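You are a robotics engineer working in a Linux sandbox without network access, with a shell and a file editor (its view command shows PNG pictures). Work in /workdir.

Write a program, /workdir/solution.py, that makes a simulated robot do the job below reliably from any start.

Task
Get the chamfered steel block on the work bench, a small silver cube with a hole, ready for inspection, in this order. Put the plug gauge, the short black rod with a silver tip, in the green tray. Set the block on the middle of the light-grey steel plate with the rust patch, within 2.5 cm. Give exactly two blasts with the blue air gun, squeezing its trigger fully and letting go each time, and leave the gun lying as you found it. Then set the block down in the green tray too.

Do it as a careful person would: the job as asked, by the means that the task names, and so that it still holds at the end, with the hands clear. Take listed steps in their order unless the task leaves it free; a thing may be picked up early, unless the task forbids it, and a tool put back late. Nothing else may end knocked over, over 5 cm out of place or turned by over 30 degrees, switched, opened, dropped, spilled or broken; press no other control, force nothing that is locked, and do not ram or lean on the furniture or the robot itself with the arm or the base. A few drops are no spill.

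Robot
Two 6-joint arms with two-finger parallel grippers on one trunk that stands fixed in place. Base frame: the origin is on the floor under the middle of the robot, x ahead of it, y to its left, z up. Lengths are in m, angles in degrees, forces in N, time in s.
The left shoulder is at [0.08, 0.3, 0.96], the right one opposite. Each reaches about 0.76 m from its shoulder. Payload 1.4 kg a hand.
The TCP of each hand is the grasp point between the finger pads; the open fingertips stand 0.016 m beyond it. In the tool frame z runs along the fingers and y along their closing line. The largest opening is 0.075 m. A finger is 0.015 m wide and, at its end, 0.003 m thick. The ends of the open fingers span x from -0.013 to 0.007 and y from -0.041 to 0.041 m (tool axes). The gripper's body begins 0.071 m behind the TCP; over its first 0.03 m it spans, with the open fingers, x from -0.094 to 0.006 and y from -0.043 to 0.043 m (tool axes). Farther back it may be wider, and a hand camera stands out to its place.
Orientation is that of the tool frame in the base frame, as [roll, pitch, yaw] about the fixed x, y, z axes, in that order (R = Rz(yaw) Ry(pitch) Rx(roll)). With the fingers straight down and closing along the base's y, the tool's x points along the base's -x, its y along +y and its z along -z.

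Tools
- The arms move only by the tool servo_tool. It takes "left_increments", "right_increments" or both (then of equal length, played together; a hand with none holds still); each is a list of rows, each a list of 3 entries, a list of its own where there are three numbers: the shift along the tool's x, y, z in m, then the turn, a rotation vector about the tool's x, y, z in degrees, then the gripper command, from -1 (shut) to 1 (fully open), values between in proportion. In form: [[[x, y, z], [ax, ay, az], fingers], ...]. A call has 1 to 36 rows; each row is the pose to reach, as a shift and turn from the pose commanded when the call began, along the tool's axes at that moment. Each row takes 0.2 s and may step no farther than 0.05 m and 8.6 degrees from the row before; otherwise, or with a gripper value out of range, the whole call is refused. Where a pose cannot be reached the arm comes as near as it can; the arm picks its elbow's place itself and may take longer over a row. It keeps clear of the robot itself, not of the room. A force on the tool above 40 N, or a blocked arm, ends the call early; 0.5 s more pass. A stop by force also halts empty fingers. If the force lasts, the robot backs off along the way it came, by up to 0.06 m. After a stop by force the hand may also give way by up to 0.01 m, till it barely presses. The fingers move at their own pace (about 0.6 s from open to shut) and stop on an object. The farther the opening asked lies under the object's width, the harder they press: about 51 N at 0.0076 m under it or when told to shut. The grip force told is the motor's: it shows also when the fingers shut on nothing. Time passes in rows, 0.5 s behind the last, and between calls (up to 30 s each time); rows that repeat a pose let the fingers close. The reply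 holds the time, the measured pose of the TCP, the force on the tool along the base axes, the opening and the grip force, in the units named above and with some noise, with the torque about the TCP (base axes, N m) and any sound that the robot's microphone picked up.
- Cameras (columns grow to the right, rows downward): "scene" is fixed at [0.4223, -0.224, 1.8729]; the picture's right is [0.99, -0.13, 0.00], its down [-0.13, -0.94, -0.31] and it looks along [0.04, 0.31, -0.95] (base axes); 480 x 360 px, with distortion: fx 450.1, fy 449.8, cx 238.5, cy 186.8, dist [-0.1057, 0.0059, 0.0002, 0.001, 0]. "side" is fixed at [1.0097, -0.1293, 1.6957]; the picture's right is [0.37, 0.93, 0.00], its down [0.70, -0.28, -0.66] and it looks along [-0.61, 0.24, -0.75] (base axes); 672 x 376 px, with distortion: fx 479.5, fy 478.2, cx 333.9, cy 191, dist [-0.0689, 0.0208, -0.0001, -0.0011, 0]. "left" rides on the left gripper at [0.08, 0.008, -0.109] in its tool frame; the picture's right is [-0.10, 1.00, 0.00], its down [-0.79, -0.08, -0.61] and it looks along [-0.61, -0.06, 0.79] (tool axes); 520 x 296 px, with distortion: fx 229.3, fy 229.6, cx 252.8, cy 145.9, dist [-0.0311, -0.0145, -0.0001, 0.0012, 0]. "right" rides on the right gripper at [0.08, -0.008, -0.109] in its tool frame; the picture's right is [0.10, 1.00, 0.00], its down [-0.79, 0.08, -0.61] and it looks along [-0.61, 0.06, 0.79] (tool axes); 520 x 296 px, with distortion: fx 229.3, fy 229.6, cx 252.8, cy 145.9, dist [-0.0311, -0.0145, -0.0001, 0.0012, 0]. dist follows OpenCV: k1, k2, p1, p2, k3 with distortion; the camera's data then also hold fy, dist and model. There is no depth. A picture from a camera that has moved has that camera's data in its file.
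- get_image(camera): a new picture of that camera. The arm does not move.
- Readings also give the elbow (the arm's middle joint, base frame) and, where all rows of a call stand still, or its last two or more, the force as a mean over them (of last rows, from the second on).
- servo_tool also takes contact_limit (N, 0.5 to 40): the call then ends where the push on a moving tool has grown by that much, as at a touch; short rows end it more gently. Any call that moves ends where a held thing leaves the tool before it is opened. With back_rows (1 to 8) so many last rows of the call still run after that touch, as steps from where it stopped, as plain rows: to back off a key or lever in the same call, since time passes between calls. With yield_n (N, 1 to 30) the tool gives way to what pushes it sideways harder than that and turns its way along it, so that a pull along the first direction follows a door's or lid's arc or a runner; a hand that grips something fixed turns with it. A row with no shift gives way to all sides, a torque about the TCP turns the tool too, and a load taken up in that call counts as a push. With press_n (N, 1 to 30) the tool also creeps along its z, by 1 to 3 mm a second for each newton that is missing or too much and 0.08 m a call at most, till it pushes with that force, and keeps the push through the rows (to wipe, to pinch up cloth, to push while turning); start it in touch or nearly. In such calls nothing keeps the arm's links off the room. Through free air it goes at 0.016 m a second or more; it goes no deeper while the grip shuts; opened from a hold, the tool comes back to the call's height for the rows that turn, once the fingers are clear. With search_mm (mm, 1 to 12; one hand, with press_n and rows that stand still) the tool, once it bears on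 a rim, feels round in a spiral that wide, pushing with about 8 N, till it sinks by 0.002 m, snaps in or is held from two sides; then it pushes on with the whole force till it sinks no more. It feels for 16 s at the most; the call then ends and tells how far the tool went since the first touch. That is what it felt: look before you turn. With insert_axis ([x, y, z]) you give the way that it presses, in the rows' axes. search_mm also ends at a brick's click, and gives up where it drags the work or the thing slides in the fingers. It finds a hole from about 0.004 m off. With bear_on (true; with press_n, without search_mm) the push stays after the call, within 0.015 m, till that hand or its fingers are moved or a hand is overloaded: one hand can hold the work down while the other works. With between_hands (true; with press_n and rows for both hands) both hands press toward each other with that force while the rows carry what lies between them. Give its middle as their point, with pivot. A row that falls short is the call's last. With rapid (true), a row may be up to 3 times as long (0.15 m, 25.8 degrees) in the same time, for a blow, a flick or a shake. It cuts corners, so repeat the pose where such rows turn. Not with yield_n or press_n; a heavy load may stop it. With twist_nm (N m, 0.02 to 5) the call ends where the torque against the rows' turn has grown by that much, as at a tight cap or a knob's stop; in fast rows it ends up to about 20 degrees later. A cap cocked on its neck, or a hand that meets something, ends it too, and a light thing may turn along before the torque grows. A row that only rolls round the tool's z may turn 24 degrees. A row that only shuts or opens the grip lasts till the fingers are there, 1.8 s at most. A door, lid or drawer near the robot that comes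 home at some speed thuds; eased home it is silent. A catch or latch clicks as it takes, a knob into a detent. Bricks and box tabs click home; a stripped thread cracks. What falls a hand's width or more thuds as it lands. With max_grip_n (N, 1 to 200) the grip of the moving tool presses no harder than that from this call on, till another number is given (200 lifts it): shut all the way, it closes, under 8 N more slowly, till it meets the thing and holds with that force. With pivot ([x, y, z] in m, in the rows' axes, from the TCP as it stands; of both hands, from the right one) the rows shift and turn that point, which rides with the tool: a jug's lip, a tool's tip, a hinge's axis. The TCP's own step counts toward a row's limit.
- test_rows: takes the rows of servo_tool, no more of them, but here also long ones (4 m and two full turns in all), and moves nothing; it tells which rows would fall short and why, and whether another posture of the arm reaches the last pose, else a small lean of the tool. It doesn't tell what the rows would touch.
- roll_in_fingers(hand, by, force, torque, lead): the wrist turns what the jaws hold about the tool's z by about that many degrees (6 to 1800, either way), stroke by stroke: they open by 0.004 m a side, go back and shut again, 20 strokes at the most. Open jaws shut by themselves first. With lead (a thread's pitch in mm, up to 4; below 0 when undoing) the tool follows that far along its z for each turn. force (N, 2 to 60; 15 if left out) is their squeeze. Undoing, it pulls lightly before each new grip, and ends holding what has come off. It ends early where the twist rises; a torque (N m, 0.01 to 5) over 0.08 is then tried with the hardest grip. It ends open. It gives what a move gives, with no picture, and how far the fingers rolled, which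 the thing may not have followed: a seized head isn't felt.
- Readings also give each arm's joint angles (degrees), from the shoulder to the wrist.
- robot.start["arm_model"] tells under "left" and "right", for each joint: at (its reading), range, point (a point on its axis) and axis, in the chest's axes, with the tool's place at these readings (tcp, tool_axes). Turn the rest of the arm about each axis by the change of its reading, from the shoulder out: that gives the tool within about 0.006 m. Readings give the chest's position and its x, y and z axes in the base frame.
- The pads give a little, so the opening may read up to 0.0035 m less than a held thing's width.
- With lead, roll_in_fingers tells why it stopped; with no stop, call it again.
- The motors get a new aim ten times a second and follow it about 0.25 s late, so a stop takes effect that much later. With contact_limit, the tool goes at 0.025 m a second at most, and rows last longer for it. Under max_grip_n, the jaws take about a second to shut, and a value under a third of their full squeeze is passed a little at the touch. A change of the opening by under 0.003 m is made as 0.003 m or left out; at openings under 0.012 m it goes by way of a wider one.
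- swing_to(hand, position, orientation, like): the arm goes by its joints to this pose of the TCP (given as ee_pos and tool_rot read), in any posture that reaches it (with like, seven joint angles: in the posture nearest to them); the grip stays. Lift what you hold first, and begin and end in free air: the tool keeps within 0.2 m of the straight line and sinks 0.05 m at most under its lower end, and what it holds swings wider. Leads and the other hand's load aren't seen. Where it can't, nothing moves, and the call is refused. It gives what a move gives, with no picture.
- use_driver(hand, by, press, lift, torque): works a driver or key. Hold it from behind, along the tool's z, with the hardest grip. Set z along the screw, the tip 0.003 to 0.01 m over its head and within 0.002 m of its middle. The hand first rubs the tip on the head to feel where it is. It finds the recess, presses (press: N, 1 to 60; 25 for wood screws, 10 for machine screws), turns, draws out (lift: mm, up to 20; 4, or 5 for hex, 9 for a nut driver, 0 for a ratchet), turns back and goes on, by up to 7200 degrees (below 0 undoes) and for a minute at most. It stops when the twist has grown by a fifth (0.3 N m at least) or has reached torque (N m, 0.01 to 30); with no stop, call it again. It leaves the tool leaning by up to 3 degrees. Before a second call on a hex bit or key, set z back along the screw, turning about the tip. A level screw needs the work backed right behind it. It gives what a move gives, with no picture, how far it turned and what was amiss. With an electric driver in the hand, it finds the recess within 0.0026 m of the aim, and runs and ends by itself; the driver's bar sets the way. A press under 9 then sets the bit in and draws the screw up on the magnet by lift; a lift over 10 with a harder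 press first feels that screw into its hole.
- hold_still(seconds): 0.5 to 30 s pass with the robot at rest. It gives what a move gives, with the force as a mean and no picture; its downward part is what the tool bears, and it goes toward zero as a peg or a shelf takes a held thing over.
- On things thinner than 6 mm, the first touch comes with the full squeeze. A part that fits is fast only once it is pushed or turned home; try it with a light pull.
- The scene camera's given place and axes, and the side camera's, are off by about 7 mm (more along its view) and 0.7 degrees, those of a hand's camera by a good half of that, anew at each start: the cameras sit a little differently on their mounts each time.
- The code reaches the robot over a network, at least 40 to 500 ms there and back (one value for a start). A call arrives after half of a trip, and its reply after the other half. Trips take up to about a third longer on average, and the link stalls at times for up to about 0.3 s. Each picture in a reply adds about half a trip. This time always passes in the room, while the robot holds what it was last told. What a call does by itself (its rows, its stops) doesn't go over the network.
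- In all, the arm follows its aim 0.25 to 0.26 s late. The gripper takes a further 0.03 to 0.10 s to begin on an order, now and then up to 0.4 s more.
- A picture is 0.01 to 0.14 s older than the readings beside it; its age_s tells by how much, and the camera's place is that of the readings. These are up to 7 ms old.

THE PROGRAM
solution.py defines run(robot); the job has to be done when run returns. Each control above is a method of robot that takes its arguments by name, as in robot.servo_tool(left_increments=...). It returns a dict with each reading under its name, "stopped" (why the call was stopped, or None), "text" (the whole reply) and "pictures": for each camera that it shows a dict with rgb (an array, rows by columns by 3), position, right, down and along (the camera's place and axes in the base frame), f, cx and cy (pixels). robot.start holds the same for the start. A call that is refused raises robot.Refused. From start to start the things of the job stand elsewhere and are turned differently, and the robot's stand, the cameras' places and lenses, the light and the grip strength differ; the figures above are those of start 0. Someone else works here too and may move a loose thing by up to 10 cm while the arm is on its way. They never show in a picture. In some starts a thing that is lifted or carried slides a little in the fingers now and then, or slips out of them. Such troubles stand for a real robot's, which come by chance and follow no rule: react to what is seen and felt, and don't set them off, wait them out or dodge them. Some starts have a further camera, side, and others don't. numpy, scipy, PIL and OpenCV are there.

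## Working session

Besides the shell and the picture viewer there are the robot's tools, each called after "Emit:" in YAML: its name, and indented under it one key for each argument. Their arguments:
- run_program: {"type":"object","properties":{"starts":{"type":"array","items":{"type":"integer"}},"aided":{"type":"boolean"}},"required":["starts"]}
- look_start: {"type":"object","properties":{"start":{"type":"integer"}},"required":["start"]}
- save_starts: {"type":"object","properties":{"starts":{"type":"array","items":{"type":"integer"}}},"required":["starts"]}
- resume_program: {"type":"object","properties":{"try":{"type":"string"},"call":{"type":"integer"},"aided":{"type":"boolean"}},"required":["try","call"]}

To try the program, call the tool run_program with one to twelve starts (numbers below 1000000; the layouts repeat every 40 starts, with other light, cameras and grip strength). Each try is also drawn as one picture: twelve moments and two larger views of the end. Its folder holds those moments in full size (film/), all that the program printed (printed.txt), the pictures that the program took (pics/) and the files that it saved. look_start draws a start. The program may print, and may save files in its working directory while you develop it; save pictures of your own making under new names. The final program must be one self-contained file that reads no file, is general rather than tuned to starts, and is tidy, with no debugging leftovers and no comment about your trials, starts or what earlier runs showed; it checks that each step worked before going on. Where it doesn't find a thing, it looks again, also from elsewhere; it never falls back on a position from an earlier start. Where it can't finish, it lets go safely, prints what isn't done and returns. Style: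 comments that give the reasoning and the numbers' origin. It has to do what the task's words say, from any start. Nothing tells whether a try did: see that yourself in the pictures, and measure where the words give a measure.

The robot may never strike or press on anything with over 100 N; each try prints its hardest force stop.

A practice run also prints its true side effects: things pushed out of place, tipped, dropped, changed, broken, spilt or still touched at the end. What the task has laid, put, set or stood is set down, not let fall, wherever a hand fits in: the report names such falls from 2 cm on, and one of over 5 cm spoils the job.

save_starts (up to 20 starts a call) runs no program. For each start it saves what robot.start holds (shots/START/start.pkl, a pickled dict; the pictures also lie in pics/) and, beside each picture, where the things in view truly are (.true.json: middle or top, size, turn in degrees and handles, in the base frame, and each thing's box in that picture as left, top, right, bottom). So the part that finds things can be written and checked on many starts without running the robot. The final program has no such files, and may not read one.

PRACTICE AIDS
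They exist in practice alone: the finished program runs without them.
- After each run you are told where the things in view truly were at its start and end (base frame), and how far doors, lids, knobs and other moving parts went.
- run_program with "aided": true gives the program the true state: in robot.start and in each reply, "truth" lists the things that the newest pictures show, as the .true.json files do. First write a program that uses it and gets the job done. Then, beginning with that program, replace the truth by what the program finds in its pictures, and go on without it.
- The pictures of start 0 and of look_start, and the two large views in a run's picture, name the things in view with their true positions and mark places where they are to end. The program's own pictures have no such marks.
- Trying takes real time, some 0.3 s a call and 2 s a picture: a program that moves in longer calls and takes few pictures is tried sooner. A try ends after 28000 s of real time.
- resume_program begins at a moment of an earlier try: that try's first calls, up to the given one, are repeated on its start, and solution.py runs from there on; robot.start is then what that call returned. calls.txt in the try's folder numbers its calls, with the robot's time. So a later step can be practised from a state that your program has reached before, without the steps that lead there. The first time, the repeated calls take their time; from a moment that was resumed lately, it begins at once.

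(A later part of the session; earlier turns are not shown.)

```bash
cd /workdir; ls; ls src dev runs; cat src/p0_head.py src/p1_things.py src/p2_see.py
```

```text
dev
pics
runs
shots
solution.py
src
start0
dev:
a.txt
avg.py
b.txt
common.py
f1.py
f2.py
f3.py
f4.py
fing.pkl
kin.py
lib0.py
o.png
o2.png
r1.py
r2.py
r3.py
reach.py
reg.py
sheet0.png
sheet12.png
sheet24.png
sheet36.png
survey.py
survey.txt
t_find.py
tab.py
z.py

runs:
002_start1
004_start0
005_start0
005_start12
005_start29
006_start0
006_start12
006_start29
006_start41
006_start42
006_start43
006_start45
006_start46

src:
p0_head.py
p1_things.py
p2_see.py
"""Get the steel block ready for inspection.

Order of work: plug gauge into the tray, block onto the plate, two blasts of the air gun,
block into the tray.

The fixed scene camera serves as the map: every thing is found in it by its outline. The arms'
readings are off by several degrees, so each hand finds out where it truly is by matching the
bench's grain in its own camera with that map. All planning is done in the map's frame.
Lengths are in m and angles in radians, unless a name or a comment says otherwise.
"""
import copy
import itertools
from dataclasses import dataclass

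import cv2
import numpy as np
from scipy.optimize import least_squares
from scipy.spatial.transform import Rotation

MM = 0.001
DEG = np.pi / 180
UP = np.array([0.0, 0.0, 1.0])

# Height of the bench top. It only fixes the plane of the map: the hands measure their own height
# above the real surface with their cameras.
BENCH = 0.900


class Unfinished(Exception):
    """The job can't be carried on; the message says why."""


def turn(axis, angle):
    """Rotation matrices about the x (0), y (1) or z (2) axis, for one angle or an array of them."""
    angle = np.asarray(angle, float)
    i, j = (axis + 1) % 3, (axis + 2) % 3
    matrix = np.zeros(angle.shape + (3, 3))
    matrix[..., axis, axis] = 1
    matrix[..., i, i] = matrix[..., j, j] = np.cos(angle)
    matrix[..., j, i] = np.sin(angle)
    matrix[..., i, j] = -np.sin(angle)
    return matrix


def wrap(angle, period=2 * np.pi):
    return (angle + period / 2) % period - period / 2


def rotation_vector(matrix):
    return Rotation.from_matrix(matrix).as_rotvec()


def grid(*axes):
    """All combinations of the axes' values, one to a row."""
    return np.stack(np.meshgrid(*axes, indexing="ij"), -1).reshape(-1, len(axes))


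def span(half, step):
    """Evenly spaced values from -half to half, with 0 among them."""
    count = int(round(half / step))
    return np.arange(-count, count + 1) * step


# ---------------------------------------------------------------------------------------------
# The things of the job, as sets of upright prisms
# ---------------------------------------------------------------------------------------------

@dataclass
class Part:
    """A convex upright prism; `look` names the colour that sets it off from its surroundings."""
    corners: np.ndarray
    bottom: float
    top: float
    look: str


def prism(corners_mm, bottom_mm, top_mm, look=None):
    """Corners go anticlockwise."""
    return Part(np.array(corners_mm, float) * MM, bottom_mm * MM, top_mm * MM, look)


def box(x0, x1, y0, y1):
    return [(x0, y0), (x1, y0), (x1, y1), (x0, y1)]


@dataclass(eq=False)
class Kind:
    name: str
    parts: list       # what a camera sees of it
    solids: list      # what a hand must keep clear of
    height: float     # level of the outline that is seen from above
    symmetry: float   # it looks the same after this turn
    colour: str       # colour of its middle, if that tells it from other things
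    least: float      # outline score below which it counts as not found


# Sizes in mm, measured in rectified camera pictures.
_BLOCK = [prism(box(-21, 21, -21, 21), 0, 36, "any")]
_HOLE = prism([(7 * np.cos(a), 7 * np.sin(a)) for a in np.arange(8) * np.pi / 4], 36, 36, "dark")
BLOCK = Kind("block", _BLOCK + [_HOLE], _BLOCK, 0.036, np.pi / 2, None, 0.5)

# The rod is round enough to show the outline of a much flatter box.
GAUGE = Kind("plug gauge",
             [prism(box(-45, 15, -8, 8), 5, 13, "dark"), prism(box(15, 45, -6, 6), 6, 12, "light")],
             [prism(box(-45, 45, -9, 9), 0, 18)], 0.010, 2 * np.pi, None, 0.5)

_PLATE = [prism(box(-70, 70, -50, 50), 0, 16, "any")]
PLATE = Kind("plate", _PLATE, _PLATE, 0.016, np.pi, "rust", 0.4)
PLATE_TOP = BENCH + 0.016

TRAY = Kind("tray", [prism(box(-130, 130, -100, 100), 0, 28, "green")],
            [prism(box(*wall), 0, 28) for wall in [(-130, 130, 94, 100), (-130, 130, -100, -94),
                                                   (124, 130, -100, 100), (-130, -124, -100, 100)]],
            0.028, np.pi, "green", 0.4)
TRAY_FLOOR = BENCH + 0.002
TRAY_INSIDE = np.array([0.120, 0.090])

# The gun lies on its side. Its origin is the trigger's hinge, with the nozzle along -x.
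_GUN = [prism([(-21, -25), (48, -26), (25, -3), (-22, -2)], 3, 19, "blue"),      # barrel
        prism([(48, -27), (111, 4), (101, 26), (25, -3)], 3, 19, "blue"),        # handle
        prism([(4, -2), (64, 33), (60, 39), (25, 19), (-1, 1)], 4, 16, "blue")]  # trigger
GUN = Kind("air gun", _GUN,
           [Part(part.corners, 0, 0.022, None) for part in _GUN]
           + [prism(box(-128, -21, -16, -6), 0, 15),                             # nozzle
              prism([(108, 10), (150, 22), (146, 38), (104, 26)], 0, 17)],       # hose coupling
           0.017, 2 * np.pi, None, 0.5)


@dataclass
class Thing:
    """A kind of thing at a place: `at` is the middle of its underside."""
    kind: Kind
    at: np.ndarray
    yaw: float
    score: float = 0.0

    def to_map(self, points):
        return self.at + np.asarray(points, float) @ turn(2, self.yaw).T

    def to_own(self, points):
        return (np.asarray(points, float) - self.at) @ turn(2, self.yaw)

    def vertices(self, part):
        """The part's top corners, then its bottom ones."""
        return self.to_map([(x, y, z) for z in (part.top, part.bottom) for x, y in part.corners])

    def distance(self, points):
        """Distance of points from its solids (negative inside; a little short near corners)."""
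        own = self.to_own(points)
        nearest = np.inf
        for part in self.kind.solids:
            side = np.roll(part.corners, -1, 0) - part.corners
            normals = side[:, ::-1] * [1, -1] / np.linalg.norm(side, axis=1)[:, None]
            beside = (own[..., :2] @ normals.T - (part.corners * normals).sum(1)).max(-1)
            above = own[..., 2] - part.top
            outside = np.hypot(np.maximum(beside, 0), np.maximum(above, 0))
            nearest = np.minimum(nearest, outside + np.minimum(np.maximum(beside, above), 0))
        return nearest


def gap(first, second):
    """Level distance between two things' middles."""
    return float(np.linalg.norm((first.at - second.at)[:2]))


# ---------------------------------------------------------------------------------------------
# Seeing
# ---------------------------------------------------------------------------------------------

def pick_pixels(image, pixels):
    """Bilinear values of an image at an array of (column, row); 0 outside it."""
    flat = pixels.reshape(-1, pixels.shape[-2], 2).astype(np.float32)
    return cv2.remap(image, flat, None, cv2.INTER_LINEAR).reshape(pixels.shape[:-1] + image.shape[2:])


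def colour_maps(rgb, blur):
    """Ratios of the channels, so that neither exposure nor a colour cast moves an edge."""
    red, green, blue = np.moveaxis(np.log(cv2.GaussianBlur(rgb.astype(np.float32), (0, 0), blur) + 12), 2, 0)
    light = (red + green + blue) / 3
    return {"light": light, "dark": -light, "blue": blue - red,
            "green": green - (red + blue) / 2, "rust": red - green}


def edge_fields(rgb, blur=0.8):
    """For each look, a field of vectors that point into it and reach length 1 at a clear edge.

    Bare steel may be brighter or darker than the bench. Its field, "any", holds the gradient
    with its angle doubled, which is the same for both.
    """
    slope = {look: cv2.Sobel(image, cv2.CV_32F, 1, 0) / 8 + 1j * cv2.Sobel(image, cv2.CV_32F, 0, 1) / 8
             for look, image in colour_maps(rgb, blur).items()}
    # Slopes per pixel of 0.04 in brightness and 0.02 in colour stand out from grain and noise.
    fields = {look: g / np.hypot(abs(g), 0.04 if look in ("light", "dark") else 0.02) for look, g in slope.items()}
    light, blue = slope["light"], 2 * slope["blue"]
    fields["any"] = (light ** 2 + blue ** 2) / (abs(light) ** 2 + abs(blue) ** 2 + 0.04 ** 2)
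    return {look: np.dstack([f.real, f.imag]).astype(np.float32) for look, f in fields.items()}


def field_direction(look, inward):
    """What the field of this look shows at an edge with these inward normals (complex numbers)."""
    inward = inward / np.maximum(abs(inward), 1e-9)
    direction = inward ** 2 if look == "any" else inward
    return np.stack([direction.real, direction.imag], -1)


class View:
    """A picture with its camera: `axes` has the columns right, down and along."""

    def __init__(self, picture):
        self.rgb = picture["rgb"]
        self.position = np.array(picture["position"], float)
        self.axes = Rotation.from_matrix(
            np.array([picture["right"], picture["down"], picture["along"]]).T).as_matrix()
        self.lens = np.array([[picture["f"], 0, picture["cx"]],
                              [0, picture.get("fy", picture["f"]), picture["cy"]], [0, 0, 1]])
        self.distortion = np.array(picture.get("dist", np.zeros(5)), float)
        self.fields = edge_fields(self.rgb)
        self.clear = np.ones(self.rgb.shape[:2], np.uint8)  # 0 where the hand's own fingers are

    def placed(self, position, axes):
        view = copy.copy(self)
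        view.position, view.axes = position, axes
        return view

    def project(self, points):
        local = (points - self.position) @ self.axes
        depth = np.maximum(local[..., 2], 1e-3)
        x, y = np.clip(local[..., 0] / depth, -4, 4), np.clip(local[..., 1] / depth, -4, 4)
        k1, k2, p1, p2, k3 = self.distortion
        r2 = np.minimum(x * x + y * y, 2.2)  # the polynomial folds back outside the picture
        radial = 1 + r2 * (k1 + r2 * (k2 + r2 * k3))
        bent = np.stack([x * radial + 2 * p1 * x * y + p2 * (r2 + 2 * x * x),
                         y * radial + p1 * (r2 + 2 * y * y) + 2 * p2 * x * y], -1)
        return bent * np.diag(self.lens)[:2] + self.lens[:2, 2]

    def rays(self):
        """The direction of every pixel, in the camera's own axes."""
        rows, columns = self.rgb.shape[:2]
        pixels = grid(np.arange(rows), np.arange(columns))[:, None, ::-1].astype(np.float32)
        flat = cv2.undistortPoints(pixels, self.lens, self.distortion).reshape(rows, columns, 2)
        return np.dstack([flat, np.ones((rows, columns))])

    def cover(self, mask, points, margin):
        """Clear in a mask the outline of a convex solid, with a margin in pixels."""
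        if ((points - self.position) @ self.axes[:, 2]).max() > 0:
            hull = cv2.convexHull(np.round(self.project(points)).astype(np.int32))
            cv2.fillConvexPoly(mask, hull, 0)
            cv2.polylines(mask, [hull], True, 0, 2 * margin + 1)


def outline(view, thing):
    """The edges of a thing that this view should show.

    For each part: its look, points along the edges, and the field's direction expected there.
    """
    edges = []
    for part in thing.kind.parts:
        vertices = thing.vertices(part)
        pixels = view.project(vertices).astype(np.float32)
        ring = cv2.convexHull(pixels, returnPoints=False).ravel()
        sides = list(zip(ring, np.roll(ring, -1)))
        if part.look == "any":  # steel shows the whole rim of its top face, too
            count = len(part.corners)
            sides += [(i, (i + 1) % count) for i in range(count)
                      if (i, (i + 1) % count) not in sides and ((i + 1) % count, i) not in sides]
        points, inward = [], []
        for i, j in sides:
            along = complex(*(pixels[j] - pixels[i]))
            count = int(np.clip(abs(along) / 2, 1, 16))
            share = (np.arange(count)[:, None] + 0.5) / count
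            points.append(vertices[i] + share * (vertices[j] - vertices[i]))
            inward += [1j * along] * count
        edges.append((part.look, np.vstack(points), field_direction(part.look, np.array(inward))))
    return edges


def outline_scores(view, thing, shifts):
    """How well the picture bears out the outline (1 at best) for each level shift of the thing."""
    shifts = np.column_stack([shifts, np.zeros(len(shifts))])
    total, weight = 0.0, 0.0
    for look, points, direction in outline(view, thing):
        pixels = view.project(points + shifts[:, None])
        seen = pick_pixels(view.clear, pixels)
        agreement = ((pick_pixels(view.fields[look], pixels) * direction).sum(-1) * seen).sum(1)
        # Up to a third of an outline may be hidden without loss. The root gives a small part,
        # such as the block's hole, more say than its length alone would.
        part_weight = np.sqrt(len(points))
        total += part_weight * agreement / np.maximum(seen.sum(1), len(points) * 2 / 3)
        weight += part_weight
    return total / weight


def best_fit(view, thing, reach, step, turns):
    """The best pose on a grid round the thing's present one."""
    shifts = grid(span(reach, step), span(reach, step))
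    fits = []
    for yaw in thing.yaw + np.asarray(turns):
        scores = outline_scores(view, Thing(thing.kind, thing.at, yaw), shifts)
        best = scores.argmax()
        fits.append(Thing(thing.kind, thing.at + [*shifts[best], 0], yaw, float(scores[best])))
    return max(fits, key=lambda fit: fit.score)


def refine(view, thing):
    rough = best_fit(view, thing, 0.009, 0.0015, span(6 * DEG, 2 * DEG))
    return best_fit(view, rough, 0.002, 0.0005, span(2 * DEG, 0.5 * DEG))


# The searched area is what the arms can reach, with room for half a tray round it.
SEARCH_CELL = 0.0025
SEARCH_X = np.arange(0.25, 1.00, SEARCH_CELL)
SEARCH_Y = np.arange(-0.60, 0.60, SEARCH_CELL)


def likely_places(view, kind, count=6):
    """Poses worth a closer look: the view is laid flat and the outline slid over it at each turn."""
    plane = grid(SEARCH_X, SEARCH_Y, [BENCH + kind.height]).reshape(len(SEARCH_X), len(SEARCH_Y), 3)
    flat = pick_pixels(view.rgb, view.project(plane))
    fields = {look: cv2.split(field) for look, field in edge_fields(flat, 1.0).items()}
    half = int(max(np.linalg.norm(part.corners, axis=1).max() for part in kind.parts) / SEARCH_CELL) + 2
    best = np.full(plane.shape[:2], -1.0)
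    best_yaw = np.zeros_like(best)
    # One step of the turn moves the far end of the outline by less than two cells.
    for yaw in np.linspace(0, kind.symmetry, int(kind.symmetry * half / 1.8), endpoint=False):
        score = 0
        for part in kind.parts:
            corners = (part.corners @ turn(2, yaw)[:2, :2].T / SEARCH_CELL + half)[:, ::-1]
            kernel = np.zeros((2 * half + 1, 2 * half + 1, 2), np.float32)
            for start, end in zip(corners, np.roll(corners, -1, 0)):
                direction = field_direction(part.look, np.array(-1j * complex(*(end - start))))
                cv2.line(kernel, np.round(start).astype(int), np.round(end).astype(int), direction.tolist())
            kernel /= np.linalg.norm(kernel, axis=2).sum() * len(kind.parts)
            for field, weights in zip(fields[part.look], cv2.split(kernel)):
                score = score + cv2.filter2D(field, -1, weights, borderType=cv2.BORDER_CONSTANT)
        best_yaw[score > best] = yaw
        best = np.maximum(best, score)
    if kind.colour:
        # Rust and green paint lie about 0.15 above the bench's level in their maps.
        tint = colour_maps(flat, 1.0)[kind.colour]
        tinted = np.clip((tint - np.median(tint[flat.any(2)])) / 0.15, 0, 1)
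        best *= np.minimum(3 * cv2.GaussianBlur(tinted, (0, 0), half / 4), 1)
    peaks = np.argwhere(best == cv2.dilate(best, np.ones((11, 11))))
    peaks = sorted(peaks, key=lambda peak: -best[tuple(peak)])[:1 if kind.colour else count]
    return [Thing(kind, np.array([SEARCH_X[i], SEARCH_Y[j], BENCH]), best_yaw[i, j]) for i, j in peaks]
```

```bash
cd /workdir; cat dev/common.py dev/kin.py dev/reg.py dev/t_find.py dev/lib0.py
```

```text
import pickle, json, numpy as np, cv2
from PIL import Image
def load(s):
    d=pickle.load(open(f'/workdir/shots/{s}/start.pkl','rb'))
    T={}
    for c in d['pictures']:
        for t in json.load(open(f'/workdir/shots/{s}/pics/000_{c}.true.json'))['things']:
            if 'top' in t: continue
            T[t['name']]=t
    return d,T
def project(p,X):
    X=np.asarray(X,float)
    R=np.array([p['right'],p['down'],p['along']])
    c=(X-np.asarray(p['position']))@R.T
    x=c[...,0]/c[...,2]; y=c[...,1]/c[...,2]
    k1,k2,p1,p2,k3=p['dist']
    r2=x*x+y*y
    g=1+k1*r2+k2*r2*r2+k3*r2**3
    xd=x*g+2*p1*x*y+p2*(r2+2*x*x); yd=y*g+p1*(r2+2*y*y)+2*p2*x*y
    return np.stack([p['f']*xd+p['cx'],p['fy']*yd+p['cy']],-1)
def ortho(p,c,half,res,z):
    n=int(2*half/res)
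    u=(np.arange(n)-n/2+.5)*res
    X=np.stack([c[0]-u[:,None]+0*u[None],c[1]-u[None]+0*u[:,None],np.full((n,n),z)],-1)
    uv=project(p,X).astype(np.float32)
    return cv2.remap(p['rgb'],uv[...,0],uv[...,1],cv2.INTER_CUBIC)
import numpy as np
from scipy.spatial.transform import Rotation as Rot
from scipy.optimize import least_squares
class Arm:
    def __init__(s,m,chest):
        s.idx=[0,1,3,4,5,6]
        s.at=np.radians(m['at'])[s.idx]; s.rng=np.radians(m['range'])[s.idx]
        s.pt=np.array(m['point'])[s.idx]+chest; s.ax=np.array(m['axis'])[s.idx]; s.ax/=np.linalg.norm(s.ax,axis=1)[:,None]
        s.tcp=np.array(m['tcp'])+chest; s.R=Rot.from_matrix(np.array(m['tool_axes']).T).as_matrix()
    def fk(s,q):
        p,R=s.tcp,s.R
        for i in range(5,-1,-1):
            Q=Rot.from_rotvec(s.ax[i]*(q[i]-s.at[i])).as_matrix()
            p=s.pt[i]+Q@(p-s.pt[i]); R=Q@R
        return p,R
    def ik(s,p,R,q0=None):
        def f(q):
            a,B=s.fk(q); return np.r_[a-p,0.2*Rot.from_matrix(B@R.T).as_rotvec()]
        r=least_squares(f,s.at if q0 is None else q0,bounds=(s.rng[:,0],s.rng[:,1]))
        return r.x,np.linalg.norm(r.fun)
def toolR(az,tilt,roll=0):
    return (Rot.from_euler('z',az,degrees=True)*Rot.from_euler('y',-tilt,degrees=True)*Rot.from_matrix(np.diag([-1.,1,-1]))*Rot.from_euler('z',roll,degrees=True)).as_matrix()
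import numpy as np, cv2
from scipy.spatial.transform import Rotation as Rot
from scipy.optimize import least_squares
BENCH=0.9
class View:
    def __init__(s,p):
        s.rgb=p['rgb']; s.pos=np.array(p['position'],float)
        s.R=Rot.from_matrix(np.array([p['right'],p['down'],p['along']]).T).as_matrix()
        s.K=np.array([[p['f'],0,p['cx']],[0,p.get('fy',p['f']),p['cy']],[0,0,1]]); s.dist=np.array(p.get('dist',np.zeros(5)),float)
        s.mask=np.full(s.rgb.shape[:2],255,np.uint8)
    def project(s,X):
        c=(np.asarray(X,float)-s.pos)@s.R
        z=np.maximum(c[...,2],1e-3); x=np.clip(c[...,0]/z,-1.6,1.6); y=np.clip(c[...,1]/z,-1.6,1.6)
        k1,k2,p1,p2,k3=s.dist; r2=x*x+y*y; rc=np.minimum(r2,2.2)
        g=1+rc*(k1+rc*(k2+rc*k3))
        return np.stack([s.K[0,0]*(x*g+2*p1*x*y+p2*(r2+2*x*x))+s.K[0,2], s.K[1,1]*(y*g+p1*(r2+2*y*y)+2*p2*x*y)+s.K[1,2]],-1)
    def sample(s,X,img=None):
        uv=s.project(X).astype(np.float32)
        return cv2.remap(s.rgb if img is None else img,uv[...,0],uv[...,1],cv2.INTER_LINEAR), cv2.remap(s.mask,uv[...,0],uv[...,1],cv2.INTER_NEAREST)>0
def grid(x0,x1,y0,y1,res,z):
    x=np.arange(x0,x1,res);y=np.arange(y0,y1,res)
    return np.stack([x[:,None]+0*y,y+0*x[:,None],np.full((len(x),len(y)),z)],-1)
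def rays(v):
    h,w=v.rgb.shape[:2]
    uv=np.stack(np.meshgrid(np.arange(w),np.arange(h)),-1).astype(np.float32)
    n=cv2.undistortPointsIter(uv.reshape(-1,1,2),v.K,v.dist,None,None,(3,20,1e-8)).reshape(h,w,2)
    return np.dstack([n,np.ones((h,w))])
def finger_mask(hand):
    m=np.full((296,520),255,np.uint8)
    P=np.array([(205,108),(200,222),(300,228),(303,120),(322,120),(415,225),(380,296),(95,296),(88,225),(130,170),(190,108)])
    P=np.array([(207,108),(203,218),(262,218),(262,245),(300,245),(302,118),(322,118),(415,225),(380,296),(95,296),(88,225),(130,170),(190,108)])
    if hand=='left': P=np.array([(207,112),(203,218),(262,218),(262,245),(305,245),(305,105),(328,105),(425,205),(410,296),(105,296),(95,235),(130,175),(185,112)])
    cv2.fillPoly(m,[P],0); return m
def band(g,m,s1,s2):
    m=m.astype(np.float32)
    def bl(a,s): return cv2.GaussianBlur(a*m,(0,0),s)/np.maximum(cv2.GaussianBlur(m,(0,0),s),1e-3)
    d=bl(g,s1)-bl(g,s2)
    return d/np.sqrt(bl(d*d,s2*1.5)+1e-4)*m
def gray(rgb): return np.log(rgb.astype(np.float32).mean(2)+10)
def register(v,sc,D,dbg=None):
    g=gray(v.rgb); gs=gray(sc.rgb)
    for it,(S,W) in enumerate([(30,20),(8,16),(4,14),(3,14)]):
        d=D@v.R.T
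        t=(BENCH-v.pos[2])/np.minimum(d[...,2],-1e-3)
        X=v.pos+d*t[...,None]
        pred,ok=sc.sample(X,gs)
        ok&=(t<.8)&(v.mask>0)
        a=band(g,ok,1.5,7); b=band(pred,ok,1.0,7)
        ap=cv2.copyMakeBorder(a,S,S,S,S,cv2.BORDER_CONSTANT,value=0)
        P=[];U=[];C=[]
        for y in range(W,296-W,10):
            for x in range(W,520-W,10):
                if ok[y-W:y+W+1,x-W:x+W+1].mean()<.8 or not ok[y,x]: continue
                c=cv2.matchTemplate(ap[y-W:y+W+1+2*S,x-W:x+W+1+2*S],b[y-W:y+W+1,x-W:x+W+1],cv2.TM_CCOEFF_NORMED)
                _,mx,_,(i,j)=cv2.minMaxLoc(c)
                if mx<.4 or not(0<i<2*S and 0<j<2*S): continue
                di=.5*(c[j,i-1]-c[j,i+1])/(c[j,i-1]-2*mx+c[j,i+1]-1e-9); dj=.5*(c[j-1,i]-c[j+1,i])/(c[j-1,i]-2*mx+c[j+1,i]-1e-9)
                P.append(X[y,x]);U.append((x+i+di-S,y+j+dj-S));C.append(mx)
        if len(P)<8: return None
        P=np.array(P);U=np.array(U);C=np.array(C)
        if it==0:
            p0,R0=v.pos.copy(),v.R.copy(); z=np.zeros(6)
            e=U-v.project(P); k=np.argmax([(np.hypot(*(e-f).T)<5).sum() for f in e]); keep=np.hypot(*(e-e[k]).T)<9
        else: keep=np.ones(len(P),bool)
        def f(z):
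            v.pos=p0+z[:3]; v.R=Rot.from_rotvec(z[3:]).as_matrix()@R0
            return np.r_[((v.project(P[keep])-U[keep])*C[keep,None]).ravel(),z[:3]/.02,z[3:]/.1]
        r=least_squares(f,z,loss='cauchy',f_scale=2 if it==0 else .7); z=r.x; f(z)
        e=np.hypot(*(v.project(P)-U).T)
    if dbg is not None:
        im=v.rgb.copy()
        for u,k in zip(U,e): cv2.circle(im,tuple(int(i) for i in u),1,(0,255,0) if k<1.5 else (255,0,0),-1)
        dbg.append(np.hstack([im,np.clip(np.dstack([a,b,b])*60+128,0,255).astype(np.uint8)]))
    return (e<1.5).sum(),len(e),p0,R0
import sys,time
exec(''.join(open(f'/workdir/src/{n}.py').read() for n in ['p0_head','p1_things','p2_see']))
from common import load
N={'plug gauge':(GAUGE,180),'chamfered steel block':(BLOCK,0),'steel plate':(PLATE,90),'green tray':(TRAY,0),'air blow gun':(GUN,0)}
cam=sys.argv[1]
for s in range(int(sys.argv[2]),int(sys.argv[3])):
    d,T=load(s); v=View(d['pictures'][cam]); o=f'{s:2d}'; t0=time.time(); E=[]
    for n,(k,dy) in N.items():
        C=likely_places(v,k)
        for c in C:
            if k is GAUGE and np.hypot(*(c.at[:2]-T['steel plate']['centre'][:2]))<.06: c.at[2]=PLATE_TOP
        F=sorted([refine(v,c) for c in C],key=lambda f:-f.score); f=F[0]
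        E.append(((f.at[:2]-T[n]['centre'][:2])*1000,np.degrees(wrap(f.yaw-(T[n]['yaw']+dy)*DEG,k.symmetry)),f.score,next((g.score for g in F if gap(g,f)>.03),0)))
    m=np.median([e[0] for e in E],0)
    for e in E: o+=f' |{e[0][0]-m[0]:4.0f}{e[0][1]-m[1]:4.0f}{e[1]:4.0f} {e[2]:.2f} {e[3]:.2f}'
    print(o,m.round(0),round(time.time()-t0,1),flush=True)
import numpy as np, pickle, time
from scipy.spatial.transform import Rotation as Rot
def toolR(az,tilt,roll=0):
    return (Rot.from_euler('z',az,degrees=True)*Rot.from_euler('y',-tilt,degrees=True)*Rot.from_matrix(np.diag([-1.,1,-1]))*Rot.from_euler('z',roll,degrees=True)).as_matrix()
def pose(r,h):
    return np.array(r[h+'_ee_pos']),Rot.from_euler('xyz',r[h+'_tool_rot'],degrees=True).as_matrix()
class X:
    def __init__(s,robot):
        s.robot=robot; s.r=robot.start; s.cmd={h:pose(s.r,h) for h in('left','right')}; s.g={'left':1,'right':1}; s.log=[]
    def go(s,h,p,R=None,g=None,step=.04,astep=7,hold=0,show=False,**kw):
        p0,R0=s.cmd[h]; p=np.array(p,float); R=R0 if R is None else R
        if g is not None: s.g[h]=g
        d=R0.T@(p-p0); w=Rot.from_matrix(R0.T@R).as_rotvec(degrees=True)
        n=int(max(1,np.ceil(np.linalg.norm(d)/step),np.ceil(np.linalg.norm(w)/astep)))
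        rows=[[(d*k/n).tolist(),(w*k/n).tolist(),s.g[h]] for k in range(1,n+1)]
        rows+=[rows[-1]]*hold
        s.r=s.robot.servo_tool(**{h+'_increments':rows},**kw)
        s.cmd[h]=(p,R)
        a,B=pose(s.r,h)
        print('t',s.r['t'],h,'cmd',p.round(4),'err',(a-p).round(4),Rot.from_matrix(B@R.T).as_rotvec(degrees=True).round(1),'F',s.r[h+'_wrist_force'],'op',s.r[h+'_opening'],s.r[h+'_grip_force'],'q',s.r[h+'_joint angles'],s.r['stopped'],list(s.r['pictures']))
        if show: print(s.r['text'])
        s.log.append(s.r)
        return s.r
    def look(s,c):
        r=s.robot.get_image(camera=c); s.log.append(r); return r
    def save(s): pickle.dump(s.log,open('log.pkl','wb'))
```

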